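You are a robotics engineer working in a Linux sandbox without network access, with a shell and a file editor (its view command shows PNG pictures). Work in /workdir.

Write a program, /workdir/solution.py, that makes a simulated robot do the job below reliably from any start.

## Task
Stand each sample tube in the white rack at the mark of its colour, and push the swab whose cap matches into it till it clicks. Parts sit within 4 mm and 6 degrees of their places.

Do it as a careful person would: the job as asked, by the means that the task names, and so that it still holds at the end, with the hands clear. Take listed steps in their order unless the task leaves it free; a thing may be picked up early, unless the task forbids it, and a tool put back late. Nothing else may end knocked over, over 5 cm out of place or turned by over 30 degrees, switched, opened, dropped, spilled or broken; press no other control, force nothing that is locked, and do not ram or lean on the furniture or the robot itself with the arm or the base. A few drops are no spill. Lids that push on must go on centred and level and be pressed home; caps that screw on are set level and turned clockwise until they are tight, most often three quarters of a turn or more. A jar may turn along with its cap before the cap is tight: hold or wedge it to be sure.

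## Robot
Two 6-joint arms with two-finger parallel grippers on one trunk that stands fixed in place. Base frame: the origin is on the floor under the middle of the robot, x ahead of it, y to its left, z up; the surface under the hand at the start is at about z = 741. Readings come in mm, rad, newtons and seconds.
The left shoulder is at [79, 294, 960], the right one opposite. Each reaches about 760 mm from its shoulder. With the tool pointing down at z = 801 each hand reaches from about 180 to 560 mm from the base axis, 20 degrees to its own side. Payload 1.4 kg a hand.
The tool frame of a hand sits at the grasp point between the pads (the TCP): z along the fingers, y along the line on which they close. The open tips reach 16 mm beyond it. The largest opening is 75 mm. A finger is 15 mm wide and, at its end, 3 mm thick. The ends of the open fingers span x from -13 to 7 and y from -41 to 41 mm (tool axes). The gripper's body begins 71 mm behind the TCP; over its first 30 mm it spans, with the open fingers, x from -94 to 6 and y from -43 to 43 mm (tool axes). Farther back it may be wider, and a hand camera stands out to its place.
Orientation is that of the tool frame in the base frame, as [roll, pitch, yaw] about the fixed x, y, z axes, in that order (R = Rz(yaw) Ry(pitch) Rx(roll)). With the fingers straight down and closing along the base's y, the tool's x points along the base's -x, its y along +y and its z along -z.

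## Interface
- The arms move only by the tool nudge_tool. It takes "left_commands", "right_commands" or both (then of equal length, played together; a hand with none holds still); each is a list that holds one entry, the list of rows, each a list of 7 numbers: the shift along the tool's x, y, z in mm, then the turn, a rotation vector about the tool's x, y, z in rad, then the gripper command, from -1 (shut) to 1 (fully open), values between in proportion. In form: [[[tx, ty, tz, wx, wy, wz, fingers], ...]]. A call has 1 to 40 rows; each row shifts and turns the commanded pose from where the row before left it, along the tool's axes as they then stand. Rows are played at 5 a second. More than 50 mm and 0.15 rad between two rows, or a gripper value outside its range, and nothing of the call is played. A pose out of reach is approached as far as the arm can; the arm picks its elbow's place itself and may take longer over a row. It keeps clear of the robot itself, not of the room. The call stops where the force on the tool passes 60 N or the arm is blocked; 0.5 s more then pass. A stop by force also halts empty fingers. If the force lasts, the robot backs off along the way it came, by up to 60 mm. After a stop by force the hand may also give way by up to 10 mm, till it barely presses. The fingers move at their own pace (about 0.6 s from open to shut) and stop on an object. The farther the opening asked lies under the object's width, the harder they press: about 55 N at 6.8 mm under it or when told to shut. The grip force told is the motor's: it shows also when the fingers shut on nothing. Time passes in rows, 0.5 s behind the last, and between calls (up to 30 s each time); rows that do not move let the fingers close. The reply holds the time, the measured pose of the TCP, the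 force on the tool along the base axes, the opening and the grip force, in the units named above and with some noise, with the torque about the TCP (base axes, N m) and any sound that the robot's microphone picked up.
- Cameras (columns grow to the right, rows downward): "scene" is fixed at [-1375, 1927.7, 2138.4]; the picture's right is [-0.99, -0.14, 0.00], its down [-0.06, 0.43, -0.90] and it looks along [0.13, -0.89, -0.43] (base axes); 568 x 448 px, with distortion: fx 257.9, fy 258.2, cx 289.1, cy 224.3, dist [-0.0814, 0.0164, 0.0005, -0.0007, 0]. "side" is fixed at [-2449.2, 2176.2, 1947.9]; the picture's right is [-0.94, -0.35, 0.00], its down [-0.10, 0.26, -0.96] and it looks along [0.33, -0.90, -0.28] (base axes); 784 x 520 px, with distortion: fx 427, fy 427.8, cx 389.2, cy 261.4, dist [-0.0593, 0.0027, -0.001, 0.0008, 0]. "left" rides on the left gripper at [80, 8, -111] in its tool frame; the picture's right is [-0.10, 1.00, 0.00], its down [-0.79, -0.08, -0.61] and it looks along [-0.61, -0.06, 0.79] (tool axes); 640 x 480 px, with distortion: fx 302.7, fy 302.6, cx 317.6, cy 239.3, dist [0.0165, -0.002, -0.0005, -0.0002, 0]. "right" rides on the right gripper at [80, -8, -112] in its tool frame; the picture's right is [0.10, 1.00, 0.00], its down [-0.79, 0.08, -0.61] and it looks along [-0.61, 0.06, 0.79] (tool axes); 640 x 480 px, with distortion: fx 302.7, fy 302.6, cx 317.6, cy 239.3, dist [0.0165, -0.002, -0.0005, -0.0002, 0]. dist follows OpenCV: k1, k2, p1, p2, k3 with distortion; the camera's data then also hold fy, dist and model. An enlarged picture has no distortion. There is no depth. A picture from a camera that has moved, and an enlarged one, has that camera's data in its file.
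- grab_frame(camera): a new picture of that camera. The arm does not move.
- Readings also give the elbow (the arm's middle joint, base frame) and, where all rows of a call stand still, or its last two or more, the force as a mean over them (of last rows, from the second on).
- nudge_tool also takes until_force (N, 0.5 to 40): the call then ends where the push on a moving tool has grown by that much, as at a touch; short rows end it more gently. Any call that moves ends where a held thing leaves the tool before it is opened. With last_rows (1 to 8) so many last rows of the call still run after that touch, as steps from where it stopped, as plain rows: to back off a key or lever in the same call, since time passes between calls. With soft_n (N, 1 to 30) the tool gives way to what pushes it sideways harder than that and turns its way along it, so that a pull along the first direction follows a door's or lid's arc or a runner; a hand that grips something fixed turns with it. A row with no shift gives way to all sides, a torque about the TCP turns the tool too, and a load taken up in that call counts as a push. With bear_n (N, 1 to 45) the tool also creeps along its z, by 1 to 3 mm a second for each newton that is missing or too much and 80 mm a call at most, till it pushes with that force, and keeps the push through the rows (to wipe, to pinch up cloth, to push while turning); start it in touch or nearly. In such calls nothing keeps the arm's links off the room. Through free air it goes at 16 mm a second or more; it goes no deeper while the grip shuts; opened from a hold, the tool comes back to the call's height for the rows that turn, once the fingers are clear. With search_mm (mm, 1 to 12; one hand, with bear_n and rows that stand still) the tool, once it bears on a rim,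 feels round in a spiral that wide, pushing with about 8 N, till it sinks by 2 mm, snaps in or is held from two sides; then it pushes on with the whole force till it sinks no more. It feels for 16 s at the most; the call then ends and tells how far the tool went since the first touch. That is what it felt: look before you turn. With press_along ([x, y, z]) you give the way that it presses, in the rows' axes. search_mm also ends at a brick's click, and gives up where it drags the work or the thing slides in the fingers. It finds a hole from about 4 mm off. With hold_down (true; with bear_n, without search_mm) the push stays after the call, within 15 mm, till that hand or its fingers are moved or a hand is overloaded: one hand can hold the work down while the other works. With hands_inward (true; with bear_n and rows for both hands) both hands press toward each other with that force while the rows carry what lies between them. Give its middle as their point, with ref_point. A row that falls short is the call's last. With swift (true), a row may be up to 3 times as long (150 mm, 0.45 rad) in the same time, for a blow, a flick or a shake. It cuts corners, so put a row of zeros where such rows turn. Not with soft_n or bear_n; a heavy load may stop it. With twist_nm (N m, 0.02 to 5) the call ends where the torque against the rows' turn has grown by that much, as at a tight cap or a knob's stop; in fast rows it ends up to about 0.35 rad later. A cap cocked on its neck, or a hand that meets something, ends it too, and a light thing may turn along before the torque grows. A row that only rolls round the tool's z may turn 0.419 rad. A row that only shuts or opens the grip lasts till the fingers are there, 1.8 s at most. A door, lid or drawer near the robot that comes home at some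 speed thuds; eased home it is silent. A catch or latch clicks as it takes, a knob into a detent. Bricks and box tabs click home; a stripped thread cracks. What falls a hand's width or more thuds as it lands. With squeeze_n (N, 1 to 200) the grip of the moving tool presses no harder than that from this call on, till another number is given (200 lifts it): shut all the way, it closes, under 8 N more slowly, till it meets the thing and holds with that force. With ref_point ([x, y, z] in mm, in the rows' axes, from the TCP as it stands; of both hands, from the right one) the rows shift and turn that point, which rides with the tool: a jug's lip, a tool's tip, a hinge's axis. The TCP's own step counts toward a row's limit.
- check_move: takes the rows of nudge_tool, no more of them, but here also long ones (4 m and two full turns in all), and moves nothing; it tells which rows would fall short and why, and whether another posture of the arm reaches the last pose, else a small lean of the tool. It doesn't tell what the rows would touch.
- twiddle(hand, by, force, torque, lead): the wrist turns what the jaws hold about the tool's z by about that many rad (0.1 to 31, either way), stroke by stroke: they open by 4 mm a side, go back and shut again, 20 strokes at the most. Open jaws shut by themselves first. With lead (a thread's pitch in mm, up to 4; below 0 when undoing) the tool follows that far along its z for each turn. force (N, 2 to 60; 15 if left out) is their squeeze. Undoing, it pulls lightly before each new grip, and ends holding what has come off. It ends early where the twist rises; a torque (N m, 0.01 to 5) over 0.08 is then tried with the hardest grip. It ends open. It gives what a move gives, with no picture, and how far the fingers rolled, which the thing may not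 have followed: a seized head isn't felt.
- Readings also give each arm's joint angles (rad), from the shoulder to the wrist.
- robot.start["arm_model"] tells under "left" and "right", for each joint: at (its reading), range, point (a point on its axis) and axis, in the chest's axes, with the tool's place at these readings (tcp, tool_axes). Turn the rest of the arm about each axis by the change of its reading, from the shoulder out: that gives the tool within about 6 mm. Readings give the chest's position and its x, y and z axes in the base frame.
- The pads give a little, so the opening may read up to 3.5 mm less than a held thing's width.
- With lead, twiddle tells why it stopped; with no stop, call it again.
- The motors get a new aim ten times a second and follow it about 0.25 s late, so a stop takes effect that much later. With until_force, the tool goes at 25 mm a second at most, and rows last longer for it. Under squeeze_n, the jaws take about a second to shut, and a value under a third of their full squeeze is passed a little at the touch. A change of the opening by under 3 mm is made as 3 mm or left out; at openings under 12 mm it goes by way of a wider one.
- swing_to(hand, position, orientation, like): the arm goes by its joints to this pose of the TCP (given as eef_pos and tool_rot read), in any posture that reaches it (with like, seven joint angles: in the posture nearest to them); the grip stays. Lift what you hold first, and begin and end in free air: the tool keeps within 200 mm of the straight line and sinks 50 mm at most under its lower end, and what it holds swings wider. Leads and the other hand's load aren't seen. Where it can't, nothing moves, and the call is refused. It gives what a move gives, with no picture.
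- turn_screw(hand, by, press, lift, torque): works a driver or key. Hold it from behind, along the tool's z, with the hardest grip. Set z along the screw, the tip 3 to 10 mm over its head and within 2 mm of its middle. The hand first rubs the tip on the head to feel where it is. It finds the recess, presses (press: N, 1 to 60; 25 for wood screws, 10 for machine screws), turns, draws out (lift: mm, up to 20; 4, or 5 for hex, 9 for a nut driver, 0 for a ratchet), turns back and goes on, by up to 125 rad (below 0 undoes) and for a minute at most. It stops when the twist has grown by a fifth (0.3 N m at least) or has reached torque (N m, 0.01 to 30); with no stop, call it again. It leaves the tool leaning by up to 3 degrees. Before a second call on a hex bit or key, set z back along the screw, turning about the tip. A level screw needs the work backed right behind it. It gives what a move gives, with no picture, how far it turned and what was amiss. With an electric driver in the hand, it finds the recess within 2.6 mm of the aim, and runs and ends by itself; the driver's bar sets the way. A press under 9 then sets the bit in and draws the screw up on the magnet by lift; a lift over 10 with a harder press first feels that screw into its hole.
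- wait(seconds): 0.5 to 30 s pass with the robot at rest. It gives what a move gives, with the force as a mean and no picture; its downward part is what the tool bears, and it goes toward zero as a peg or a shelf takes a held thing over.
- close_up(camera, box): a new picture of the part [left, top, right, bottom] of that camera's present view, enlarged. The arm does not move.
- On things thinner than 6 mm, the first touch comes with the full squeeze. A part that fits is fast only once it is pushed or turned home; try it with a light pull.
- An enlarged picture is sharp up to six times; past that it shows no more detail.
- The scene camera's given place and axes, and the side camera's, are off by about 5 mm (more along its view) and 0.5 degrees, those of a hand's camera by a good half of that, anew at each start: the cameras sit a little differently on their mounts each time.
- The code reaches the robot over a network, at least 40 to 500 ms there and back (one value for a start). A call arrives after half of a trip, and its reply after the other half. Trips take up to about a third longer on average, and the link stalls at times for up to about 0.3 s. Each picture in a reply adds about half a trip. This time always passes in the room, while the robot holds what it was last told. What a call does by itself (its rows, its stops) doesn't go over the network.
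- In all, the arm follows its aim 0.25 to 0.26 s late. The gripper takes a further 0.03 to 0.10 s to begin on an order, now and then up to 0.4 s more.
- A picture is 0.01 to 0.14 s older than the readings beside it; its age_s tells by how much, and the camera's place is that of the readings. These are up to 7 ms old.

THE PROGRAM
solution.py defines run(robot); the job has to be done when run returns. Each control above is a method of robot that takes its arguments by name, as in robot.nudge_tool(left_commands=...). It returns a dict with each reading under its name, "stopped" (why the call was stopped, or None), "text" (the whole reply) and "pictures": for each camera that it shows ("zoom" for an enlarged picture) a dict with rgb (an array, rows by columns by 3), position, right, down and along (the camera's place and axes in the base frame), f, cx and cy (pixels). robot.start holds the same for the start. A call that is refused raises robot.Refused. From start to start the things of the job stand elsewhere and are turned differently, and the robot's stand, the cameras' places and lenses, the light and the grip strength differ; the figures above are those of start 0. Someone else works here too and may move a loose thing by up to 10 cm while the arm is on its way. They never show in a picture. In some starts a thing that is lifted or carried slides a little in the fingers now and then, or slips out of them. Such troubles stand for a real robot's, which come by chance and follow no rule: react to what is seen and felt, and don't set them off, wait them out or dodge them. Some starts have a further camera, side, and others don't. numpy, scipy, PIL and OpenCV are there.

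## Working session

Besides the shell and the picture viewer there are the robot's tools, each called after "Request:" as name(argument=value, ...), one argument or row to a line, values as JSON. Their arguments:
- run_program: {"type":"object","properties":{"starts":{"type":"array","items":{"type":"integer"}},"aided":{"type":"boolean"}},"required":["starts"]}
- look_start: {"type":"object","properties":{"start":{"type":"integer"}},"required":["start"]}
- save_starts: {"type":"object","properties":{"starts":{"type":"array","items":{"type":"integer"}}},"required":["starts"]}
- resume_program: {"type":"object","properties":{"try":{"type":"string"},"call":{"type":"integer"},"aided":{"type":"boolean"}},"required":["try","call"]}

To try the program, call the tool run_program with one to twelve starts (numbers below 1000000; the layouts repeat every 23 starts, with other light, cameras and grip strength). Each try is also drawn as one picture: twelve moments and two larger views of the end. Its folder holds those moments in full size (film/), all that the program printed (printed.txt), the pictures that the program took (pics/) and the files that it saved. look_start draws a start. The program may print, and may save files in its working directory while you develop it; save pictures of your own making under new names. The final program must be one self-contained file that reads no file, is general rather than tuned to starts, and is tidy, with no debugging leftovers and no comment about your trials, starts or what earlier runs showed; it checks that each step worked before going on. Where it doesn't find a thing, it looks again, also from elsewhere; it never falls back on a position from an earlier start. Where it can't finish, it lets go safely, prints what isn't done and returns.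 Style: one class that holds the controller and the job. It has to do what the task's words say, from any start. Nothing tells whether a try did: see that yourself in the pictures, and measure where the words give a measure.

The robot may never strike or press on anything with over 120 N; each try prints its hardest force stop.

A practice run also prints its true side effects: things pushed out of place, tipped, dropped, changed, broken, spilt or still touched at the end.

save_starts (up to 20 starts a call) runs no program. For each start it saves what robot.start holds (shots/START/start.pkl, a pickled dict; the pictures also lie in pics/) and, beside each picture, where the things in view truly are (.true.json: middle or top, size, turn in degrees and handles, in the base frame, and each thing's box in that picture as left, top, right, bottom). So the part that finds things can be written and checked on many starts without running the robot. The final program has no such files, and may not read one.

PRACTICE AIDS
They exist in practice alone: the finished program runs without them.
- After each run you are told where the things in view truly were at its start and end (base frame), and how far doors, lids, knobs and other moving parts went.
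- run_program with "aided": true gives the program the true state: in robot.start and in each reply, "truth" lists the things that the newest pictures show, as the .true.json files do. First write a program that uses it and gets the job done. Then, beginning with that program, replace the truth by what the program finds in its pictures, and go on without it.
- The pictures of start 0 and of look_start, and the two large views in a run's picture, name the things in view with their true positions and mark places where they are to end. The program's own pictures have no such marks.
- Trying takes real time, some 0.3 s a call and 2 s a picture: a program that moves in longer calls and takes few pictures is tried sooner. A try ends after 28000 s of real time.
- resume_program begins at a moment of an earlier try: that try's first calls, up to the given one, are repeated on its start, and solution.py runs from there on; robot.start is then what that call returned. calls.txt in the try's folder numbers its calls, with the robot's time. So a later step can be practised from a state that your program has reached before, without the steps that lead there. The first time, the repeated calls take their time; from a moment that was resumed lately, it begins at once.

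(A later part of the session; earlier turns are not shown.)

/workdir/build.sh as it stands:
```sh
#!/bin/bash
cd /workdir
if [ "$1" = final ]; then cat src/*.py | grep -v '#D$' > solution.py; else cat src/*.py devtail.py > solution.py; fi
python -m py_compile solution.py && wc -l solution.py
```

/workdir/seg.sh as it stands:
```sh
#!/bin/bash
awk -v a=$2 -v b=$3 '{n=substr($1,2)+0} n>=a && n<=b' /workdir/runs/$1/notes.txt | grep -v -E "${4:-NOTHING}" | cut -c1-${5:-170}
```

Request:
run_program(
  starts=[81,82,83,84],
)

```text
start 81: the program ran to its end; ended at 1327 s after 811 calls; force stops 0; side effects: none; picture: runs/036_start81/film.png
truly, at the start (base frame, mm): red banded tube middle [471.0, 178.0, 786.0], turned -88.0 degrees; yellow banded tube middle [342.0, 173.0, 786.0], turned -88.0 degrees; green banded tube middle [514.0, 180.0, 786.0], turned -88.0 degrees; blue banded tube middle [385.0, 175.0, 786.0], turned -88.0 degrees; purple banded tube middle [428.0, 177.0, 786.0], turned -88.0 degrees; red capped swab middle [455.0, -238.0, 794.0], turned -67.0 degrees; yellow capped swab middle [574.0, -187.0, 794.0], turned -67.0 degrees; green capped swab middle [495.0, -221.0, 794.0], turned -67.0 degrees; blue capped swab middle [416.0, -255.0, 794.0], turned -67.0 degrees; label card middle [393.0, 450.0, 765.0], turned -94.0 degrees; label block middle [408.0, 449.0, 750.0], turned -94.0 degrees; swab stand middle [495.0, -221.0, 778.0], turned -67.0 degrees; teal swab middle [535.0, 449.0, 749.0], turned -4.0 degrees; teal swab middle [537.0, 472.0, 749.0], turned -4.0 degrees; teal swab middle [534.0, 426.0, 749.0], turned -4.0 degrees; teal swab middle [538.0, 495.0, 749.0], turned -4.0 degrees
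truly, at the end (base frame, mm): red banded tube middle [478.0, 46.0, 787.0], turned -81.0 degrees; yellow banded tube middle [281.0, -121.0, 743.0], turned -112.0 degrees; green banded tube middle [472.0, -46.0, 787.0], turned -85.0 degrees; blue banded tube middle [468.0, -92.0, 787.0], turned -95.0 degrees; purple banded tube middle [465.0, -138.0, 787.0], turned -136.0 degrees; red capped swab middle [478.0, 46.0, 807.0], turned -12.0 degrees; yellow capped swab middle [576.0, -186.0, 794.0], turned -67.0 degrees; green capped swab middle [492.0, -190.0, 745.0], turned -14.0 degrees; blue capped swab middle [469.0, -92.0, 807.0], turned -66.0 degrees; purple capped swab middle [464.0, -138.0, 807.0], turned -70.0 degrees; label card middle [393.0, 450.0, 765.0], turned -94.0 degrees; label block middle [408.0, 449.0, 750.0], turned -94.0 degrees; swab stand middle [498.0, -220.0, 778.0], turned -67.0 degrees; grey tube block middle [430.0, 176.0, 750.0], turned -87.0 degrees; teal swab middle [529.0, 356.0, 749.0], turned -4.0 degrees; teal swab middle [530.0, 379.0, 749.0], turned -4.0 degrees
Not done: the yellow tube is not in its place.
Not done: the yellow swab is not in its place.
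Not done: the green swab is not in its place.
done: 7 troubles 13 lost 4

start 82: the program ran to its end; ended at 1072 s after 732 calls; force stops 0; side effects: none; picture: runs/036_start82/film.png
truly, at the start (base frame, mm): red banded tube middle [489.0, 377.0, 778.0], turned -69.0 degrees; yellow banded tube middle [378.0, 333.0, 778.0], turned -69.0 degrees; green banded tube middle [526.0, 391.0, 778.0], turned -69.0 degrees; blue banded tube middle [415.0, 348.0, 778.0], turned -69.0 degrees; purple banded tube middle [452.0, 362.0, 778.0], turned -69.0 degrees; red capped swab middle [549.0, -57.0, 786.0], turned -53.0 degrees; yellow capped swab middle [644.0, 14.0, 786.0], turned -53.0 degrees; green capped swab middle [580.0, -33.0, 786.0], turned -53.0 degrees; blue capped swab middle [517.0, -81.0, 786.0], turned -53.0 degrees; purple capped swab middle [612.0, -9.0, 786.0], turned -53.0 degrees; grey tube block middle [452.0, 362.0, 745.0], turned -69.0 degrees; label card middle [361.0, 620.0, 761.0], turned -86.0 degrees; label block middle [376.0, 621.0, 746.0], turned -86.0 degrees; teal swab middle [509.0, 543.0, 747.0], turned 4.0 degrees
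truly, at the end (base frame, mm): yellow banded tube middle [506.0, 182.0, 779.0], turned -76.0 degrees; green banded tube middle [578.0, 85.0, 739.0], turned -128.0 degrees; blue banded tube middle [512.0, 97.0, 779.0], turned -73.0 degrees; purple banded tube middle [516.0, 55.0, 779.0], turned -71.0 degrees; yellow capped swab middle [505.0, 182.0, 798.0], turned -6.0 degrees; green capped swab middle [582.0, -34.0, 786.0], turned -53.0 degrees; blue capped swab middle [511.0, 97.0, 798.0], turned -44.0 degrees; purple capped swab middle [516.0, 54.0, 798.0], turned -48.0 degrees; grey tube block middle [458.0, 362.0, 745.0], turned -68.0 degrees; label card middle [361.0, 620.0, 761.0], turned -86.0 degrees; label block middle [376.0, 621.0, 746.0], turned -86.0 degrees; swab rest middle [504.0, 615.0, 739.0], turned -86.0 degrees
Not done: the green tube is not in its place.
Not done: the green swab is not in its place.
done: 8 troubles 11 lost 3

start 83: the program ran to its end; ended at 848 s after 475 calls; force stops 0; side effects: none; picture: runs/036_start83/film.png
truly, at the start (base frame, mm): red banded tube middle [324.0, 174.0, 785.0], turned -12.0 degrees; yellow banded tube middle [297.0, 43.0, 785.0], turned -12.0 degrees; green banded tube middle [333.0, 218.0, 785.0], turned -12.0 degrees; blue banded tube middle [306.0, 87.0, 785.0], turned -12.0 degrees; purple banded tube middle [315.0, 131.0, 785.0], turned -12.0 degrees; red capped swab middle [546.0, -157.0, 794.0], turned -36.0 degrees; yellow capped swab middle [625.0, -49.0, 794.0], turned -36.0 degrees; green capped swab middle [573.0, -121.0, 794.0], turned -36.0 degrees; blue capped swab middle [520.0, -193.0, 794.0], turned -36.0 degrees; purple capped swab middle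 [599.0, -85.0, 794.0], turned -36.0 degrees; grey tube block middle [315.0, 131.0, 748.0], turned -12.0 degrees; sample swab leaflet middle [566.0, 239.0, 873.0], turned -37.0 degrees; label block middle [28.0, 301.0, 747.0], turned -41.0 degrees; swab stand middle [573.0, -121.0, 777.0], turned -36.0 degrees
truly, at the end (base frame, mm): red banded tube middle [389.0, 115.0, 786.0], turned 39.0 degrees; yellow banded tube middle [425.0, 84.0, 786.0], turned 61.0 degrees; green banded tube middle [461.0, 52.0, 786.0], turned -38.0 degrees; blue banded tube middle [497.0, 21.0, 786.0], turned -26.0 degrees; purple banded tube middle [533.0, -10.0, 786.0], turned -18.0 degrees; red capped swab middle [388.0, 115.0, 807.0], turned -1.0 degrees; yellow capped swab middle [426.0, 84.0, 806.0], turned 87.0 degrees; green capped swab middle [461.0, 52.0, 807.0], turned -6.0 degrees; blue capped swab middle [497.0, 21.0, 806.0], turned -5.0 degrees; purple capped swab middle [533.0, -11.0, 807.0], turned -14.0 degrees; grey tube block middle [315.0, 131.0, 748.0], turned -12.0 degrees; label block middle [28.0, 301.0, 747.0], turned -41.0 degrees; sample swab leaflet middle [566.0, 239.0, 873.0], turned -37.0 degrees; travel case leaflet middle [124.0, 716.0, 873.0], turned -41.0 degrees; swab stand middle [563.0, -140.0, 777.0], turned -38.0 degrees
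done: 10 troubles 5 lost 4

start 84: the program ran to its end; ended at 1168 s after 679 calls; force stops 0; side effects: none; picture: runs/036_start84/film.png
truly, at the start (base frame, mm): red banded tube middle [380.0, 305.0, 790.0], turned -120.0 degrees; yellow banded tube middle [272.0, 367.0, 790.0], turned -120.0 degrees; green banded tube middle [417.0, 285.0, 790.0], turned -120.0 degrees; blue banded tube middle [308.0, 346.0, 790.0], turned -120.0 degrees; purple banded tube middle [344.0, 326.0, 790.0], turned -120.0 degrees; red capped swab middle [367.0, -189.0, 798.0], turned -69.0 degrees; yellow capped swab middle [483.0, -144.0, 798.0], turned -69.0 degrees; green capped swab middle [405.0, -174.0, 798.0], turned -69.0 degrees; blue capped swab middle [328.0, -205.0, 798.0], turned -69.0 degrees; purple capped swab middle [444.0, -159.0, 798.0], turned -69.0 degrees; grey tube block middle [344.0, 326.0, 755.0], turned -120.0 degrees; swab stand middle [405.0, -174.0, 782.0], turned -69.0 degrees; teal swab middle [412.0, 477.0, 755.0], turned 4.0 degrees; teal swab middle [411.0, 501.0, 755.0], turned 4.0 degrees; oil stained swab middle [409.0, 525.0, 755.0], turned 4.0 degrees; label card middle [265.0, 554.0, 771.0], turned -86.0 degrees
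truly, at the end (base frame, mm): red banded tube middle [405.0, 163.0, 791.0], turned -131.0 degrees; yellow banded tube middle [408.0, 118.0, 791.0], turned -174.0 degrees; green banded tube middle [411.0, 73.0, 791.0], turned -131.0 degrees; blue banded tube middle [414.0, 29.0, 791.0], turned 36.0 degrees; purple banded tube middle [417.0, -16.0, 791.0], turned -134.0 degrees; red capped swab middle [405.0, 163.0, 810.0], turned 9.0 degrees; yellow capped swab middle [408.0, 117.0, 810.0], turned -162.0 degrees; green capped swab middle [410.0, 73.0, 810.0], turned -73.0 degrees; blue capped swab middle [414.0, 28.0, 810.0], turned -63.0 degrees; purple capped swab middle [417.0, -16.0, 810.0], turned -77.0 degrees; grey tube block middle [352.0, 326.0, 755.0], turned -121.0 degrees; label card middle [265.0, 554.0, 771.0], turned -86.0 degrees; teal swab middle [412.0, 477.0, 755.0], turned 4.0 degrees; label block middle [280.0, 555.0, 755.0], turned -86.0 degrees; teal swab middle [411.0, 501.0, 755.0], turned 4.0 degrees; oil stained swab middle [409.0, 525.0, 755.0], turned 4.0 degrees
done: 10 troubles 7 lost 4
```

```bash
cd /workdir && python drops.py 036 | cut -c10-520; grep -h 'PICK\|draw' runs/036_start83/notes.txt | cut -c1-90 | tail -14;  grep -h 'sight .* swab' runs/036_start83/notes.txt | cut -c1-110 | awk '{print}' | head -24
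```

```text
81 yellow tube | 43:drop[474,-2,941] 44:!finish L @16[419,135,805][0.1,-0.9,0.5] 82:Dl(31,13,15,13,(11.4)) 86:!elsewhere 90:Dr(42,13,330,7,(6.2)) 94:!notthere @14[594,-194,753][-0.6,0.8,0.0] 135:Vr(-105,60,135,7,(-2.9)) 139:!notthere @24[455,167,797][-0.5,-0.8,0.3] 184:Vl(-75,60,180,13,(9.2)) 188:!elsewhere 218:Vl(-75,13,165,13,(5.8)) 222:!elsewhere 226:Dr(31,13,330,13,(9.5)) 229:!notthere 
81 purple tube | 283:drop[472,-133,941] 284:!finish L @17[478,-121,865][-0.0,-0.0,1.0] 294:Dr25 
81 red swab | 435:drop[395,22,941] 435:!finish L @16[369,27,737][0.4,-0.9,-0.1] 473:Vl(90,8,0,13,(20.3)) 497:Dl(53,8,0,13,(80.8)) 
81 green swab | 551:drop[433,-60,941] 551:!finish L 
82 blue tube | 78:drop[418,349,928] 78:!finish L @32[411,355,821][-0.0,-0.0,1.0] 86:Dl25 
82 green tube | 178:drop[510,135,926] 179:!finish L @18[535,124,751][-0.8,0.6,0.0] 213:!noplan @27[544,117,737][-0.8,0.6,-0.0] 259:!noplan @18[543,118,738][-0.8,0.6,-0.0] 309:!noplan 
82 purple swab | 533:drop[618,-11,947] 533:!finish L @22[611,-4,833][0.0,-0.0,1.0] 541:Dr49 624:!noplan 677:!noplan 730:!noplan 
83 green tube | 41:drop[333,219,948] 41:!finish L @19[311,227,827][-0.4,0.4,0.8] 51:Dl(31,13,300,13,(31.8)) 54:!elsewhere 58:Dr(31,13,285,13,(34.2)) 
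83 purple tube | 139:drop[537,-10,951] 141:!finish L @25[317,131,833][-0.0,-0.0,1.0] 162:Dr37 
83 purple swab | 371:drop[601,-83,986] 371:!finish L @24[602,-85,845][-0.0,-0.0,1.0] 379:Dr43 
83 yellow swab | 425:drop[629,-47,978] 425:!finish L @17[615,-83,847][-0.2,-0.7,0.7] 438:Dr(31,8,30,13,(8.9)) 
84 yellow tube | 40:drop[272,365,941] 40:!finish L @28[278,370,833][-0.0,0.0,1.0] 75:Dl25 77:!travel 122:Dl25 
84 blue tube | 159:drop[315,348,940] 159:!finish L @41[212,177,748][-1.0,0.1,0.0] 206:Vl(-90,13,180,13,(67.6)) 227:Dl(53,13,0,13,(51.4)) 
84 red swab | 408:drop[316,99,940] 408:!finish L @21[316,188,746][0.1,-1.0,0.0] 423:Dl(58,8,15,13,(17.9)) 
84 yellow swab | 577:drop[331,84,943] 577:!finish L @36[301,46,747][1.0,-0.1,-0.0] 620:Vl(90,8,0,13,(15.0)) 640:Dl(53,8,0,13,(51.6)) 
[67 139s] draw [-0.  0.  0.]
[84 167s] PICK red tube left 25 False 27 
[123 217s] PICK purple tube right 37 False 45 
[162 274s] PICK purple tube right 37 False 45 
[196 331s] PICK blue tube right 31 False 43 
[221 377s] PICK yellow tube left 25 False 25 
[258 441s] PICK blue swab right 37 False 43 
[292 504s] PICK red swab right 31 False 52 
[329 567s] PICK green swab right 37 False 48 
[362 625s] PICK purple swab right 43 False 45 
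[379 658s] PICK purple swab right 43 False 45 
[412 718s] PICK yellow swab right 55 False 46 
[438 772s] PICK yellow swab right 31 False 0 (31, 8, 30, 13, np.float64(8.9))
[446 791s] draw [-17.66 -62.03  62.78]
[263 457s] sight blue swab 31 0.97 [-2.54  1.34 -5.26] [ 520.34 -193.86  844.69] [-0.28  0.97]
[267 464s] sight blue swab 29 0.91 [-0.39  0.11 -0.32] [ 519.94 -193.75  844.37] [0.31 0.34]
[290 504s] sight blue swab 31 0.97 [-0.03  0.23  1.5 ] [498.13  19.64 860.19] [0.18 0.49]
[295 511s] sight red swab 31 0.97 [-2.63  0.92 -4.56] [ 546.97 -158.74  845.73] [-0.18  1.08]
[299 518s] sight red swab 30 0.94 [-0.38  0.91 -0.81] [ 546.59 -157.83  844.92] [0.23 0.75]
[327 567s] sight red swab 28 0.88 [-0.05  0.06  1.79] [389.74 114.82 860.48] [0.78 0.3 ]
[332 575s] sight green swab 30 0.94 [ 2.9  -0.31 -4.29] [ 573.77 -123.16  844.52] [-0.07  0.95]
[335 580s] sight green swab 32 1.0 [ 0.2  -0.42 -0.35] [ 573.97 -123.58  844.17] [0.54 0.66]
[360 625s] sight green swab 31 0.97 [0.63 1.49 2.74] [462.74  52.6  861.3 ] [0.41 0.22]
[365 634s] sight purple swab 31 0.97 [-3.31  2.57 -4.57] [600.34 -86.96 843.99] [0.23 0.53]
[368 639s] sight purple swab 30 0.94 [-0.08  0.67  0.15] [600.26 -86.3  844.13] [0.53 0.51]
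[382 667s] sight purple swab 32 1.0 [-1.14 -2.42 -0.32] [600.45 -87.02 844.31] [0.12 0.92]
[385 672s] sight purple swab 31 0.97 [ 0.01 -1.34 -0.23] [600.46 -88.37 844.07] [0.35 0.46]
[410 718s] sight purple swab 31 0.97 [0.86 0.69 2.58] [534.7  -11.56 860.53] [0.14 0.69]
[415 728s] sight yellow swab 27 0.84 [-4.12 -8.94 -3.64] [628.09 -52.56 843.97] [0.43 1.03]
[419 735s] sight yellow swab 31 0.97 [-0.69  1.2  -0.47] [627.39 -51.37 843.5 ] [0.41 0.38]
[441 780s] sight yellow swab 45 0.8 [2.05 0.5  0.03] [617.25 -82.12 846.69] [-11.69 -39.62]
[443 783s] sight yellow swab 46 0.82 [-0.4   0.04 -0.25] [616.85 -82.08 846.45] [-11.55 -39.64]
[472 838s] sight yellow swab 31 0.97 [0.79 0.81 0.14] [425.88  83.45 857.76] [0.47 0.66]
```

```bash
cd /workdir && ./seg.sh 036_start84 36 126 'settle' 260 | head -30; sed -n 41,123p runs/036_start84/calls.txt | awk '{print $4}' | uniq -c | tr '\n' ' '
```

```text
[36 74s] sight yellow tube 45 0.96 [ 0.22 -0.34  0.02] [276.93 368.75 833.64] [ 0.37 -0.38]
[40 87s] DROP yellow tube [272.2 365.2 940.9] 13 20
[40 87s] TROUBLE finish yellow tube False
[40 87s] LOST yellow tube 0.0
[42 88s] reply ["left hand out of reach, approached as far as the arm can: row 4 (row 4: the arm would meet the robot's body; short by 19.0 mm and 0.087 rad)"] None
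[45 92s] reply ["left hand out of reach, approached as far as the arm can: row 1 (row 1: the arm would meet the robot's body; short by 4.0 mm and 0.087 rad)"] None
[46 93s] store yellow tube 28 (array([277.56, 370.19, 833.31]), array([-0.01,  0.  ,  1.  ])) 4
[46 93s] store red tube 31 (array([386.38, 307.85, 832.84]), array([-0.,  0.,  1.])) 4
[46 93s] store green tube 29 (array([422.17, 286.57, 833.08]), array([ 0., -0.,  1.])) 4
[46 93s] store blue tube 29 (array([314.35, 349.32, 833.28]), array([-0.,  0.,  1.])) 4
[46 93s] store purple tube 29 (array([350.57, 328.52, 832.97]), array([-0.,  0.,  1.])) 4
[75 93s] PICK yellow tube left 25 False -6 
[77 109s] reply ["left hand out of reach, approached as far as the arm can: row 1 (row 1: the arm would meet the robot's body; short by 23.0 mm and 0.052 rad)"] None
[77 110s] TROUBLE travel yellow tube
[122 110s] PICK yellow tube left 25 False -6 
[125 136s] sight yellow tube 43 0.91 [ 0.47 -0.    0.89] [278.03 370.19 834.21] [-0.4  -0.28]
      2 nudge_tool       1 grab_frame       2 nudge_tool       1 grab_frame      29 check_move       2 nudge_tool      45 check_move       1 nudge_tool 
```

```bash
cd /workdir && ./build.sh final; python lint.py; awk 'length>120' solution.py; cp solution.py tmp/final_v7.py; rm -rf tmp/src_v7; cp -r src tmp/src_v7; md5sum solution.py
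```

```text
1356 solution.py
undefined set() unused imports set() unused consts set()
unread attrs set()
fd761f28261a1006c6077f23ebefe5d4  solution.py
```

Request:
run_program(
  starts=[230,231,232,233,234,235,236,237,238,239,240,241],
)

```text
start 230: the program ran to its end; ended at 638 s after 405 calls; force stops 0; side effects: none; picture: runs/037_start230/film.png
truly, at the start (base frame, mm): red banded tube middle [429.0, 282.0, 791.0], turned -128.0 degrees; yellow banded tube middle [329.0, 359.0, 791.0], turned -128.0 degrees; green banded tube middle [463.0, 256.0, 791.0], turned -128.0 degrees; blue banded tube middle [362.0, 334.0, 791.0], turned -128.0 degrees; purple banded tube middle [396.0, 308.0, 791.0], turned -128.0 degrees; red capped swab middle [362.0, -188.0, 800.0], turned -84.0 degrees; yellow capped swab middle [488.0, -176.0, 800.0], turned -84.0 degrees; green capped swab middle [404.0, -184.0, 800.0], turned -84.0 degrees; blue capped swab middle [320.0, -192.0, 800.0], turned -84.0 degrees; purple capped swab middle [446.0, -180.0, 800.0], turned -84.0 degrees; grey tube block middle [396.0, 308.0, 756.0], turned -128.0 degrees; swab stand middle [404.0, -184.0, 783.0], turned -84.0 degrees; teal swab middle [497.0, 455.0, 756.0], turned -5.0 degrees; label card middle [363.0, 558.0, 771.0], turned -95.0 degrees; teal swab middle [499.0, 480.0, 756.0], turned -5.0 degrees; label block middle [378.0, 557.0, 756.0], turned -95.0 degrees
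truly, at the end (base frame, mm): red banded tube middle [442.0, 151.0, 792.0], turned -132.0 degrees; yellow banded tube middle [438.0, 105.0, 792.0], turned -154.0 degrees; green banded tube middle [434.0, 60.0, 792.0], turned -135.0 degrees; blue banded tube middle [430.0, 15.0, 792.0], turned -152.0 degrees; purple banded tube middle [427.0, -30.0, 792.0], turned -143.0 degrees; red capped swab middle [441.0, 151.0, 811.0], turned -57.0 degrees; yellow capped swab middle [438.0, 105.0, 811.0], turned -51.0 degrees; green capped swab middle [434.0, 60.0, 811.0], turned -80.0 degrees; blue capped swab middle [430.0, 15.0, 811.0], turned -99.0 degrees; purple capped swab middle [427.0, -30.0, 811.0], turned -93.0 degrees; grey tube block middle [400.0, 308.0, 756.0], turned -128.0 degrees; label card middle [363.0, 558.0, 771.0], turned -95.0 degrees; swab stand middle [404.0, -184.0, 783.0], turned -84.0 degrees; label block middle [378.0, 557.0, 756.0], turned -95.0 degrees; swab rest middle [503.0, 531.0, 748.0], turned -95.0 degrees; teal swab middle [507.0, 583.0, 756.0], turned -5.0 degrees

start 231: the program ran to its end; ended at 742 s after 407 calls; force stops 0; side effects: none; picture: runs/037_start231/film.png
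truly, at the start (base frame, mm): red banded tube middle [444.0, 229.0, 782.0], turned -112.0 degrees; yellow banded tube middle [333.0, 275.0, 782.0], turned -112.0 degrees; green banded tube middle [482.0, 214.0, 782.0], turned -112.0 degrees; blue banded tube middle [370.0, 260.0, 782.0], turned -112.0 degrees; purple banded tube middle [407.0, 244.0, 782.0], turned -112.0 degrees; red capped swab middle [314.0, -187.0, 790.0], turned -95.0 degrees; yellow capped swab middle [434.0, -198.0, 790.0], turned -95.0 degrees; green capped swab middle [354.0, -190.0, 790.0], turned -95.0 degrees; blue capped swab middle [274.0, -183.0, 790.0], turned -95.0 degrees; purple capped swab middle [394.0, -194.0, 790.0], turned -95.0 degrees; grey tube block middle [407.0, 244.0, 749.0], turned -112.0 degrees; teal swab middle [480.0, 380.0, 750.0], turned -4.0 degrees; label card middle [344.0, 475.0, 765.0], turned -94.0 degrees; teal swab middle [482.0, 404.0, 750.0], turned -4.0 degrees; swab stand middle [354.0, -190.0, 775.0], turned -95.0 degrees; label block middle [359.0, 474.0, 749.0], turned -94.0 degrees
truly, at the end (base frame, mm): red banded tube middle [430.0, 65.0, 783.0], turned -113.0 degrees; yellow banded tube middle [427.0, 22.0, 783.0], turned -123.0 degrees; green banded tube middle [425.0, -21.0, 783.0], turned -115.0 degrees; blue banded tube middle [422.0, -64.0, 783.0], turned -122.0 degrees; purple banded tube middle [419.0, -107.0, 783.0], turned -125.0 degrees; red capped swab middle [430.0, 65.0, 801.0], turned -101.0 degrees; yellow capped swab middle [427.0, 22.0, 801.0], turned -96.0 degrees; green capped swab middle [424.0, -21.0, 801.0], turned -106.0 degrees; blue capped swab middle [422.0, -64.0, 801.0], turned -112.0 degrees; purple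 capped swab middle [419.0, -107.0, 801.0], turned -97.0 degrees; label card middle [344.0, 475.0, 765.0], turned -94.0 degrees; label block middle [359.0, 474.0, 749.0], turned -94.0 degrees; swab stand middle [355.0, -189.0, 775.0], turned -96.0 degrees; grey tube block middle [411.0, 243.0, 749.0], turned -113.0 degrees; teal swab middle [480.0, 380.0, 750.0], turned -4.0 degrees; teal swab middle [482.0, 404.0, 750.0], turned -4.0 degrees

start 232: the program ran to its end; ended at 681 s after 437 calls; force stops 0; side effects: none; picture: runs/037_start232/film.png
truly, at the start (base frame, mm): red banded tube middle [536.0, 143.0, 793.0], turned -109.0 degrees; yellow banded tube middle [413.0, 185.0, 793.0], turned -109.0 degrees; green banded tube middle [577.0, 129.0, 793.0], turned -109.0 degrees; blue banded tube middle [454.0, 171.0, 793.0], turned -109.0 degrees; purple banded tube middle [495.0, 157.0, 793.0], turned -109.0 degrees; red capped swab middle [468.0, -256.0, 802.0], turned -100.0 degrees; yellow capped swab middle [596.0, -278.0, 802.0], turned -100.0 degrees; green capped swab middle [510.0, -264.0, 802.0], turned -100.0 degrees; blue capped swab middle [425.0, -249.0, 802.0], turned -100.0 degrees; purple capped swab middle [553.0, -271.0, 802.0], turned -100.0 degrees; label card middle [378.0, 430.0, 772.0], turned -91.0 degrees; label block middle [393.0, 430.0, 756.0], turned -91.0 degrees; teal swab middle [521.0, 460.0, 755.0], turned -1.0 degrees; teal swab middle [521.0, 436.0, 755.0], turned -1.0 degrees; teal swab middle [521.0, 483.0, 755.0], turned -1.0 degrees; teal swab middle [520.0, 413.0, 755.0], turned -1.0 degrees
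truly, at the end (base frame, mm): red banded tube middle [483.0, 31.0, 794.0], turned -103.0 degrees; yellow banded tube middle [483.0, -16.0, 794.0], turned -107.0 degrees; green banded tube middle [482.0, -62.0, 794.0], turned -108.0 degrees; blue banded tube middle [480.0, -108.0, 794.0], turned -121.0 degrees; purple banded tube middle [480.0, -155.0, 794.0], turned -152.0 degrees; red capped swab middle [483.0, 31.0, 813.0], turned -94.0 degrees; yellow capped swab middle [483.0, -15.0, 813.0], turned -95.0 degrees; green capped swab middle [482.0, -62.0, 813.0], turned -88.0 degrees; blue capped swab middle [480.0, -108.0, 813.0], turned -102.0 degrees; purple capped swab middle [480.0, -155.0, 813.0], turned -98.0 degrees; label card middle [378.0, 430.0, 772.0], turned -91.0 degrees; label block middle [393.0, 430.0, 756.0], turned -91.0 degrees; swab stand middle [511.0, -264.0, 785.0], turned -100.0 degrees; teal swab middle [519.0, 366.0, 755.0], turned -1.0 degrees; oil stained swab middle [520.0, 389.0, 755.0], turned -1.0 degrees; teal swab middle [519.0, 342.0, 755.0], turned -1.0 degrees

start 233: the program ran to its end; ended at 639 s after 435 calls; force stops 0; side effects: none; picture: runs/037_start233/film.png
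truly, at the start (base frame, mm): red banded tube middle [387.0, 152.0, 786.0], turned -33.0 degrees; yellow banded tube middle [318.0, 46.0, 786.0], turned -33.0 degrees; green banded tube middle [410.0, 187.0, 786.0], turned -33.0 degrees; blue banded tube middle [341.0, 81.0, 786.0], turned -33.0 degrees; purple banded tube middle [364.0, 117.0, 786.0], turned -33.0 degrees; red capped swab middle [534.0, -231.0, 794.0], turned -70.0 degrees; green capped swab middle [573.0, -217.0, 794.0], turned -70.0 degrees; blue capped swab middle [494.0, -245.0, 794.0], turned -70.0 degrees; grey tube block middle [364.0, 117.0, 750.0], turned -33.0 degrees; teal swab middle [290.0, 280.0, 751.0], turned 39.0 degrees; teal swab middle [273.0, 300.0, 751.0], turned 39.0 degrees; oil stained swab middle [257.0, 320.0, 751.0], turned 39.0 degrees; swab rest middle [240.0, 341.0, 743.0], turned -51.0 degrees; swab stand middle [573.0, -217.0, 778.0], turned -70.0 degrees
truly, at the end (base frame, mm): red banded tube middle [458.0, 23.0, 787.0], turned 5.0 degrees; yellow banded tube middle [487.0, -12.0, 787.0], turned -40.0 degrees; green banded tube middle [516.0, -47.0, 787.0], turned -33.0 degrees; blue banded tube middle [544.0, -83.0, 787.0], turned -58.0 degrees; purple banded tube middle [572.0, -118.0, 787.0], turned -54.0 degrees; red capped swab middle [458.0, 23.0, 805.0], turned -40.0 degrees; yellow capped swab middle [487.0, -12.0, 805.0], turned -40.0 degrees; green capped swab middle [516.0, -47.0, 805.0], turned -43.0 degrees; blue capped swab middle [544.0, -83.0, 805.0], turned -46.0 degrees; purple capped swab middle [572.0, -118.0, 805.0], turned -48.0 degrees; travel case leaflet middle [299.0, 664.0, 869.0], turned -51.0 degrees; grey tube block middle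 [368.0, 117.0, 750.0], turned -34.0 degrees; swab stand middle [574.0, -217.0, 778.0], turned -70.0 degrees

start 234: the program ran to its end; ended at 794 s after 456 calls; force stops 0; side effects: none; picture: runs/037_start234/film.png
truly, at the start (base frame, mm): red banded tube middle [480.0, 308.0, 799.0], turned -73.0 degrees; yellow banded tube middle [358.0, 271.0, 799.0], turned -73.0 degrees; green banded tube middle [521.0, 321.0, 799.0], turned -73.0 degrees; blue banded tube middle [399.0, 283.0, 799.0], turned -73.0 degrees; purple banded tube middle [440.0, 296.0, 799.0], turned -73.0 degrees; red capped swab middle [482.0, -190.0, 808.0], turned -76.0 degrees; yellow capped swab middle [606.0, -161.0, 808.0], turned -76.0 degrees; green capped swab middle [523.0, -180.0, 808.0], turned -76.0 degrees; blue capped swab middle [441.0, -200.0, 808.0], turned -76.0 degrees; purple capped swab middle [565.0, -171.0, 808.0], turned -76.0 degrees; label card middle [334.0, 546.0, 779.0], turned -84.0 degrees; label block middle [349.0, 548.0, 763.0], turned -84.0 degrees; oil stained swab middle [479.0, 523.0, 764.0], turned 6.0 degrees; teal swab middle [482.0, 499.0, 764.0], turned 6.0 degrees; teal swab middle [477.0, 546.0, 764.0], turned 6.0 degrees; teal swab middle [484.0, 475.0, 764.0], turned 6.0 degrees
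truly, at the end (base frame, mm): red banded tube middle [487.0, 162.0, 800.0], turned -79.0 degrees; yellow banded tube middle [492.0, 116.0, 800.0], turned -70.0 degrees; green banded tube middle [497.0, 71.0, 800.0], turned -83.0 degrees; blue banded tube middle [501.0, 25.0, 800.0], turned -92.0 degrees; purple banded tube middle [506.0, -20.0, 800.0], turned -108.0 degrees; red capped swab middle [486.0, 162.0, 819.0], turned -57.0 degrees; yellow capped swab middle [492.0, 116.0, 819.0], turned -68.0 degrees; green capped swab middle [497.0, 71.0, 819.0], turned -65.0 degrees; blue capped swab middle [501.0, 25.0, 819.0], turned -83.0 degrees; purple capped swab middle [506.0, -20.0, 819.0], turned -71.0 degrees; grey tube block middle [442.0, 296.0, 764.0], turned -73.0 degrees; label card middle [334.0, 546.0, 779.0], turned -84.0 degrees; label block middle [349.0, 548.0, 763.0], turned -84.0 degrees; teal swab middle [484.0, 475.0, 764.0], turned 6.0 degrees; teal swab middle [482.0, 499.0, 764.0], turned 6.0 degrees; oil stained swab middle [479.0, 523.0, 764.0], turned 6.0 degrees

start 235: the program ran to its end; ended at 642 s after 435 calls; force stops 0; side effects: none; picture: runs/037_start235/film.png
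truly, at the start (base frame, mm): red banded tube middle [525.0, 241.0, 792.0], turned -66.0 degrees; yellow banded tube middle [401.0, 185.0, 792.0], turned -66.0 degrees; green banded tube middle [566.0, 260.0, 792.0], turned -66.0 degrees; blue banded tube middle [442.0, 204.0, 792.0], turned -66.0 degrees; purple banded tube middle [483.0, 222.0, 792.0], turned -66.0 degrees; red capped swab middle [358.0, -183.0, 801.0], turned -122.0 degrees; yellow capped swab middle [473.0, -256.0, 801.0], turned -122.0 degrees; green capped swab middle [396.0, -208.0, 801.0], turned -122.0 degrees; blue capped swab middle [320.0, -159.0, 801.0], turned -122.0 degrees; purple capped swab middle [435.0, -232.0, 801.0], turned -122.0 degrees; label card middle [361.0, 491.0, 768.0], turned -91.0 degrees; label block middle [376.0, 491.0, 753.0], turned -91.0 degrees; swab stand middle [396.0, -208.0, 783.0], turned -122.0 degrees; teal swab middle [503.0, 473.0, 752.0], turned -1.0 degrees; teal swab middle [503.0, 498.0, 752.0], turned -1.0 degrees; oil stained swab middle [502.0, 449.0, 752.0], turned -1.0 degrees
truly, at the end (base frame, mm): red banded tube middle [466.0, 96.0, 793.0], turned -71.0 degrees; yellow banded tube middle [465.0, 48.0, 793.0], turned -58.0 degrees; green banded tube middle [464.0, -1.0, 793.0], turned -83.0 degrees; blue banded tube middle [463.0, -49.0, 793.0], turned -91.0 degrees; purple banded tube middle [462.0, -98.0, 793.0], turned -85.0 degrees; red capped swab middle [465.0, 96.0, 813.0], turned -130.0 degrees; yellow capped swab middle [464.0, 48.0, 813.0], turned -101.0 degrees; green capped swab middle [464.0, -1.0, 813.0], turned -79.0 degrees; blue capped swab middle [463.0, -49.0, 813.0], turned -142.0 degrees; purple capped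 swab middle [462.0, -98.0, 813.0], turned -128.0 degrees; label card middle [361.0, 491.0, 768.0], turned -91.0 degrees; label block middle [376.0, 491.0, 753.0], turned -91.0 degrees; swab stand middle [398.0, -207.0, 783.0], turned -123.0 degrees; swab rest middle [503.0, 473.0, 745.0], turned -91.0 degrees; grey tube block middle [487.0, 222.0, 754.0], turned -65.0 degrees

start 236: the program ran to its end; ended at 815 s after 465 calls; force stops 0; side effects: none; picture: runs/037_start236/film.png
truly, at the start (base frame, mm): red banded tube middle [503.0, 201.0, 783.0], turned -112.0 degrees; yellow banded tube middle [386.0, 249.0, 783.0], turned -112.0 degrees; green banded tube middle [542.0, 185.0, 783.0], turned -112.0 degrees; blue banded tube middle [425.0, 233.0, 783.0], turned -112.0 degrees; purple banded tube middle [464.0, 217.0, 783.0], turned -112.0 degrees; red capped swab middle [478.0, -183.0, 792.0], turned -108.0 degrees; yellow capped swab middle [598.0, -223.0, 792.0], turned -108.0 degrees; green capped swab middle [518.0, -197.0, 792.0], turned -108.0 degrees; blue capped swab middle [438.0, -170.0, 792.0], turned -108.0 degrees; purple capped swab middle [558.0, -210.0, 792.0], turned -108.0 degrees; grey tube block middle [464.0, 217.0, 748.0], turned -112.0 degrees; teal swab middle [486.0, 387.0, 748.0], turned 6.0 degrees; label card middle [335.0, 466.0, 763.0], turned -84.0 degrees; teal swab middle [483.0, 413.0, 748.0], turned 6.0 degrees; label block middle [350.0, 467.0, 748.0], turned -84.0 degrees; oil stained swab middle [481.0, 439.0, 747.0], turned 6.0 degrees
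truly, at the end (base frame, mm): red banded tube middle [487.0, 79.0, 784.0], turned -106.0 degrees; yellow banded tube middle [492.0, 34.0, 784.0], turned -108.0 degrees; green banded tube middle [497.0, -11.0, 784.0], turned -103.0 degrees; blue banded tube middle [501.0, -55.0, 784.0], turned -116.0 degrees; purple banded tube middle [506.0, -100.0, 784.0], turned -151.0 degrees; red capped swab middle [487.0, 79.0, 803.0], turned -87.0 degrees; yellow capped swab middle [492.0, 34.0, 803.0], turned -100.0 degrees; green capped swab middle [497.0, -11.0, 803.0], turned -110.0 degrees; blue capped swab middle [501.0, -55.0, 803.0], turned -113.0 degrees; purple capped swab middle [506.0, -100.0, 803.0], turned -109.0 degrees; label card middle [335.0, 466.0, 763.0], turned -84.0 degrees; label block middle [350.0, 467.0, 748.0], turned -84.0 degrees; teal swab middle [486.0, 387.0, 748.0], turned 6.0 degrees; teal swab middle [483.0, 413.0, 748.0], turned 6.0 degrees; oil stained swab middle [481.0, 439.0, 747.0], turned 6.0 degrees; teal swab middle [478.0, 465.0, 748.0], turned 6.0 degrees

start 237: the program ran to its end; ended at 585 s after 403 calls; force stops 0; side effects: none; picture: runs/037_start237/film.png
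truly, at the start (base frame, mm): red banded tube middle [535.0, 122.0, 787.0], turned -126.0 degrees; yellow banded tube middle [437.0, 195.0, 787.0], turned -126.0 degrees; green banded tube middle [568.0, 98.0, 787.0], turned -126.0 degrees; blue banded tube middle [470.0, 171.0, 787.0], turned -126.0 degrees; purple banded tube middle [502.0, 147.0, 787.0], turned -126.0 degrees; red capped swab middle [378.0, -273.0, 795.0], turned -125.0 degrees; yellow capped swab middle [478.0, -343.0, 795.0], turned -125.0 degrees; green capped swab middle [411.0, -297.0, 795.0], turned -125.0 degrees; blue capped swab middle [344.0, -250.0, 795.0], turned -125.0 degrees; purple capped swab middle [444.0, -320.0, 795.0], turned -125.0 degrees; label card middle [417.0, 455.0, 769.0], turned -96.0 degrees; label block middle [431.0, 453.0, 753.0], turned -96.0 degrees; swab stand middle [411.0, -297.0, 779.0], turned -125.0 degrees; oil stained swab middle [553.0, 400.0, 754.0], turned -6.0 degrees; teal swab middle [556.0, 425.0, 754.0], turned -6.0 degrees; teal swab middle [551.0, 375.0, 754.0], turned -6.0 degrees
truly, at the end (base frame, mm): red banded tube middle [485.0, 43.0, 788.0], turned -115.0 degrees; yellow banded tube middle [479.0, -1.0, 788.0], turned -122.0 degrees; green banded tube middle [475.0, -44.0, 788.0], turned -158.0 degrees; blue banded tube middle [471.0, -88.0, 788.0], turned -139.0 degrees; purple banded tube middle [466.0, -130.0, 788.0], turned -155.0 degrees; red capped swab middle [485.0, 43.0, 806.0], turned -105.0 degrees; yellow capped swab middle [479.0, -1.0, 806.0], turned -104.0 degrees; green capped swab middle [475.0, -44.0, 806.0], turned -121.0 degrees; blue capped swab middle [471.0, -88.0, 806.0], turned -126.0 degrees; purple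 capped swab middle [466.0, -130.0, 806.0], turned -118.0 degrees; swab stand middle [411.0, -296.0, 779.0], turned -125.0 degrees; label card middle [417.0, 455.0, 769.0], turned -96.0 degrees; label block middle [431.0, 453.0, 753.0], turned -96.0 degrees; swab rest middle [556.0, 425.0, 746.0], turned -96.0 degrees; teal swab middle [562.0, 475.0, 754.0], turned -6.0 degrees; teal swab middle [564.0, 501.0, 754.0], turned -6.0 degrees

start 238: the program ran to its end; ended at 823 s after 531 calls; force stops 0; side effects: none; picture: runs/037_start238/film.png
truly, at the start (base frame, mm): red banded tube middle [578.0, 210.0, 795.0], turned -109.0 degrees; yellow banded tube middle [468.0, 248.0, 795.0], turned -109.0 degrees; green banded tube middle [615.0, 198.0, 795.0], turned -109.0 degrees; blue banded tube middle [505.0, 235.0, 795.0], turned -109.0 degrees; purple banded tube middle [542.0, 223.0, 795.0], turned -109.0 degrees; red capped swab middle [457.0, -152.0, 803.0], turned -103.0 degrees; green capped swab middle [495.0, -161.0, 803.0], turned -103.0 degrees; blue capped swab middle [419.0, -144.0, 803.0], turned -103.0 degrees; purple capped swab middle [533.0, -169.0, 803.0], turned -103.0 degrees; label card middle [390.0, 511.0, 780.0], turned -87.0 degrees; label block middle [405.0, 511.0, 764.0], turned -87.0 degrees; teal swab middle [533.0, 503.0, 764.0], turned 3.0 degrees; oil stained swab middle [534.0, 477.0, 764.0], turned 3.0 degrees; teal swab middle [532.0, 528.0, 764.0], turned 3.0 degrees; teal swab middle [535.0, 451.0, 764.0], turned 3.0 degrees; teal swab middle [530.0, 554.0, 764.0], turned 3.0 degrees
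truly, at the end (base frame, mm): red banded tube middle [522.0, 110.0, 796.0], turned -103.0 degrees; yellow banded tube middle [525.0, 68.0, 796.0], turned -104.0 degrees; green banded tube middle [526.0, 27.0, 796.0], turned -102.0 degrees; blue banded tube middle [528.0, -15.0, 796.0], turned -114.0 degrees; purple banded tube middle [530.0, -56.0, 796.0], turned -118.0 degrees; red capped swab middle [522.0, 110.0, 814.0], turned -61.0 degrees; yellow capped swab middle [525.0, 68.0, 814.0], turned -99.0 degrees; green capped swab middle [526.0, 27.0, 814.0], turned -107.0 degrees; blue capped swab middle [528.0, -15.0, 814.0], turned -117.0 degrees; purple capped swab middle [530.0, -56.0, 814.0], turned -102.0 degrees; label card middle [390.0, 511.0, 780.0], turned -87.0 degrees; label block middle [405.0, 511.0, 764.0], turned -87.0 degrees; swab rest middle [533.0, 503.0, 756.0], turned -87.0 degrees; grey tube block middle [542.0, 223.0, 763.0], turned -109.0 degrees; swab stand middle [497.0, -160.0, 789.0], turned -103.0 degrees

start 239: the program ran to its end; ended at 662 s after 459 calls; force stops 0; side effects: none; picture: runs/037_start239/film.png
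truly, at the start (base frame, mm): red banded tube middle [390.0, 357.0, 783.0], turned -84.0 degrees; yellow banded tube middle [271.0, 345.0, 783.0], turned -84.0 degrees; green banded tube middle [430.0, 361.0, 783.0], turned -84.0 degrees; blue banded tube middle [310.0, 349.0, 783.0], turned -84.0 degrees; purple banded tube middle [350.0, 353.0, 783.0], turned -84.0 degrees; red capped swab middle [348.0, -91.0, 791.0], turned -79.0 degrees; yellow capped swab middle [466.0, -68.0, 791.0], turned -79.0 degrees; green capped swab middle [388.0, -83.0, 791.0], turned -79.0 degrees; blue capped swab middle [309.0, -99.0, 791.0], turned -79.0 degrees; purple capped swab middle [427.0, -75.0, 791.0], turned -79.0 degrees; grey tube block middle [350.0, 353.0, 749.0], turned -84.0 degrees; teal swab middle [398.0, 522.0, 751.0], turned 5.0 degrees; teal swab middle [396.0, 545.0, 751.0], turned 5.0 degrees; label card middle [250.0, 596.0, 765.0], turned -85.0 degrees; oil stained swab middle [394.0, 569.0, 750.0], turned 5.0 degrees; label block middle [265.0, 597.0, 750.0], turned -85.0 degrees
truly, at the end (base frame, mm): red banded tube middle [394.0, 202.0, 784.0], turned -97.0 degrees; yellow banded tube middle [398.0, 159.0, 784.0], turned -100.0 degrees; green banded tube middle [401.0, 117.0, 784.0], turned -100.0 degrees; blue banded tube middle [405.0, 73.0, 784.0], turned -103.0 degrees; purple banded tube middle [408.0, 31.0, 784.0], turned -114.0 degrees; red capped swab middle [394.0, 202.0, 801.0], turned -28.0 degrees; yellow capped swab middle [398.0, 159.0, 801.0], turned -73.0 degrees; green capped swab middle [401.0, 117.0, 801.0], turned -34.0 degrees; blue capped swab middle [405.0, 73.0, 801.0], turned -99.0 degrees; purple capped swab middle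 [408.0, 31.0, 801.0], turned -97.0 degrees; grey tube block middle [360.0, 356.0, 749.0], turned -85.0 degrees; label card middle [250.0, 596.0, 765.0], turned -85.0 degrees; teal swab middle [398.0, 522.0, 751.0], turned 5.0 degrees; teal swab middle [396.0, 545.0, 751.0], turned 5.0 degrees; label block middle [265.0, 597.0, 750.0], turned -85.0 degrees; oil stained swab middle [394.0, 569.0, 750.0], turned 5.0 degrees

start 240: the program ran to its end; ended at 646 s after 404 calls; force stops 0; side effects: none; picture: runs/037_start240/film.png
truly, at the start (base frame, mm): red banded tube middle [396.0, 303.0, 781.0], turned -61.0 degrees; yellow banded tube middle [287.0, 243.0, 781.0], turned -61.0 degrees; green banded tube middle [432.0, 322.0, 781.0], turned -61.0 degrees; blue banded tube middle [323.0, 263.0, 781.0], turned -61.0 degrees; purple banded tube middle [359.0, 283.0, 781.0], turned -61.0 degrees; red capped swab middle [379.0, -130.0, 790.0], turned -100.0 degrees; yellow capped swab middle [500.0, -152.0, 790.0], turned -100.0 degrees; green capped swab middle [419.0, -137.0, 790.0], turned -100.0 degrees; blue capped swab middle [338.0, -122.0, 790.0], turned -100.0 degrees; purple capped swab middle [460.0, -145.0, 790.0], turned -100.0 degrees; grey tube block middle [359.0, 283.0, 747.0], turned -61.0 degrees; swab stand middle [419.0, -137.0, 774.0], turned -100.0 degrees; sample swab leaflet middle [600.0, 182.0, 862.0], turned -89.0 degrees; teal swab middle [447.0, 494.0, 748.0], turned 4.0 degrees; label card middle [299.0, 571.0, 763.0], turned -86.0 degrees; teal swab middle [445.0, 518.0, 748.0], turned 4.0 degrees
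truly, at the end (base frame, mm): red banded tube middle [437.0, 177.0, 782.0], turned -68.0 degrees; yellow banded tube middle [440.0, 133.0, 782.0], turned -50.0 degrees; green banded tube middle [444.0, 89.0, 782.0], turned -72.0 degrees; blue banded tube middle [446.0, 45.0, 782.0], turned -60.0 degrees; purple banded tube middle [449.0, 1.0, 782.0], turned -58.0 degrees; red capped swab middle [437.0, 177.0, 800.0], turned -49.0 degrees; yellow capped swab middle [440.0, 133.0, 800.0], turned -96.0 degrees; green capped swab middle [444.0, 89.0, 800.0], turned -107.0 degrees; blue capped swab middle [446.0, 45.0, 800.0], turned -48.0 degrees; purple capped swab middle [449.0, 1.0, 800.0], turned -103.0 degrees; grey tube block middle [366.0, 283.0, 747.0], turned -61.0 degrees; label card middle [299.0, 571.0, 763.0], turned -86.0 degrees; label block middle [314.0, 571.0, 747.0], turned -86.0 degrees; swab rest middle [442.0, 565.0, 740.0], turned -86.0 degrees; swab stand middle [420.0, -137.0, 774.0], turned -100.0 degrees; sample swab leaflet middle [600.0, 182.0, 862.0], turned -89.0 degrees

start 241: the program ran to its end; ended at 660 s after 446 calls; force stops 0; side effects: none; picture: runs/037_start241/film.png
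truly, at the start (base frame, mm): red banded tube middle [387.0, 232.0, 786.0], turned -84.0 degrees; yellow banded tube middle [271.0, 220.0, 786.0], turned -84.0 degrees; green banded tube middle [426.0, 236.0, 786.0], turned -84.0 degrees; blue banded tube middle [310.0, 224.0, 786.0], turned -84.0 degrees; purple banded tube middle [348.0, 228.0, 786.0], turned -84.0 degrees; red capped swab middle [331.0, -264.0, 793.0], turned -57.0 degrees; yellow capped swab middle [428.0, -200.0, 793.0], turned -57.0 degrees; green capped swab middle [363.0, -243.0, 793.0], turned -57.0 degrees; blue capped swab middle [298.0, -286.0, 793.0], turned -57.0 degrees; purple capped swab middle [396.0, -222.0, 793.0], turned -57.0 degrees; grey tube block middle [348.0, 228.0, 753.0], turned -84.0 degrees; teal swab middle [458.0, 377.0, 755.0], turned 0.0 degrees; swab stand middle [363.0, -243.0, 779.0], turned -57.0 degrees; teal swab middle [458.0, 404.0, 755.0], turned 0.0 degrees; oil stained swab middle [458.0, 430.0, 755.0], turned 0.0 degrees; label card middle [316.0, 472.0, 770.0], turned -90.0 degrees
truly, at the end (base frame, mm): red banded tube middle [427.0, 66.0, 786.0], turned -75.0 degrees; yellow banded tube middle [427.0, 24.0, 787.0], turned -74.0 degrees; green banded tube middle [427.0, -18.0, 786.0], turned -88.0 degrees; blue banded tube middle [427.0, -60.0, 786.0], turned -84.0 degrees; purple banded tube middle [427.0, -101.0, 787.0], turned -75.0 degrees; red capped swab middle [427.0, 66.0, 804.0], turned -41.0 degrees; yellow capped swab middle [427.0, 24.0, 804.0], turned -58.0 degrees; green capped swab middle [427.0, -18.0, 804.0], turned -58.0 degrees; blue capped swab middle [427.0, -60.0, 804.0], turned -45.0 degrees; purple capped swab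 middle [427.0, -101.0, 804.0], turned -62.0 degrees; label card middle [316.0, 472.0, 770.0], turned -90.0 degrees; label block middle [331.0, 472.0, 754.0], turned -90.0 degrees; swab stand middle [364.0, -243.0, 779.0], turned -56.0 degrees; grey tube block middle [359.0, 225.0, 753.0], turned -84.0 degrees; teal swab middle [458.0, 377.0, 755.0], turned 0.0 degrees; teal swab middle [458.0, 404.0, 755.0], turned 0.0 degrees
```

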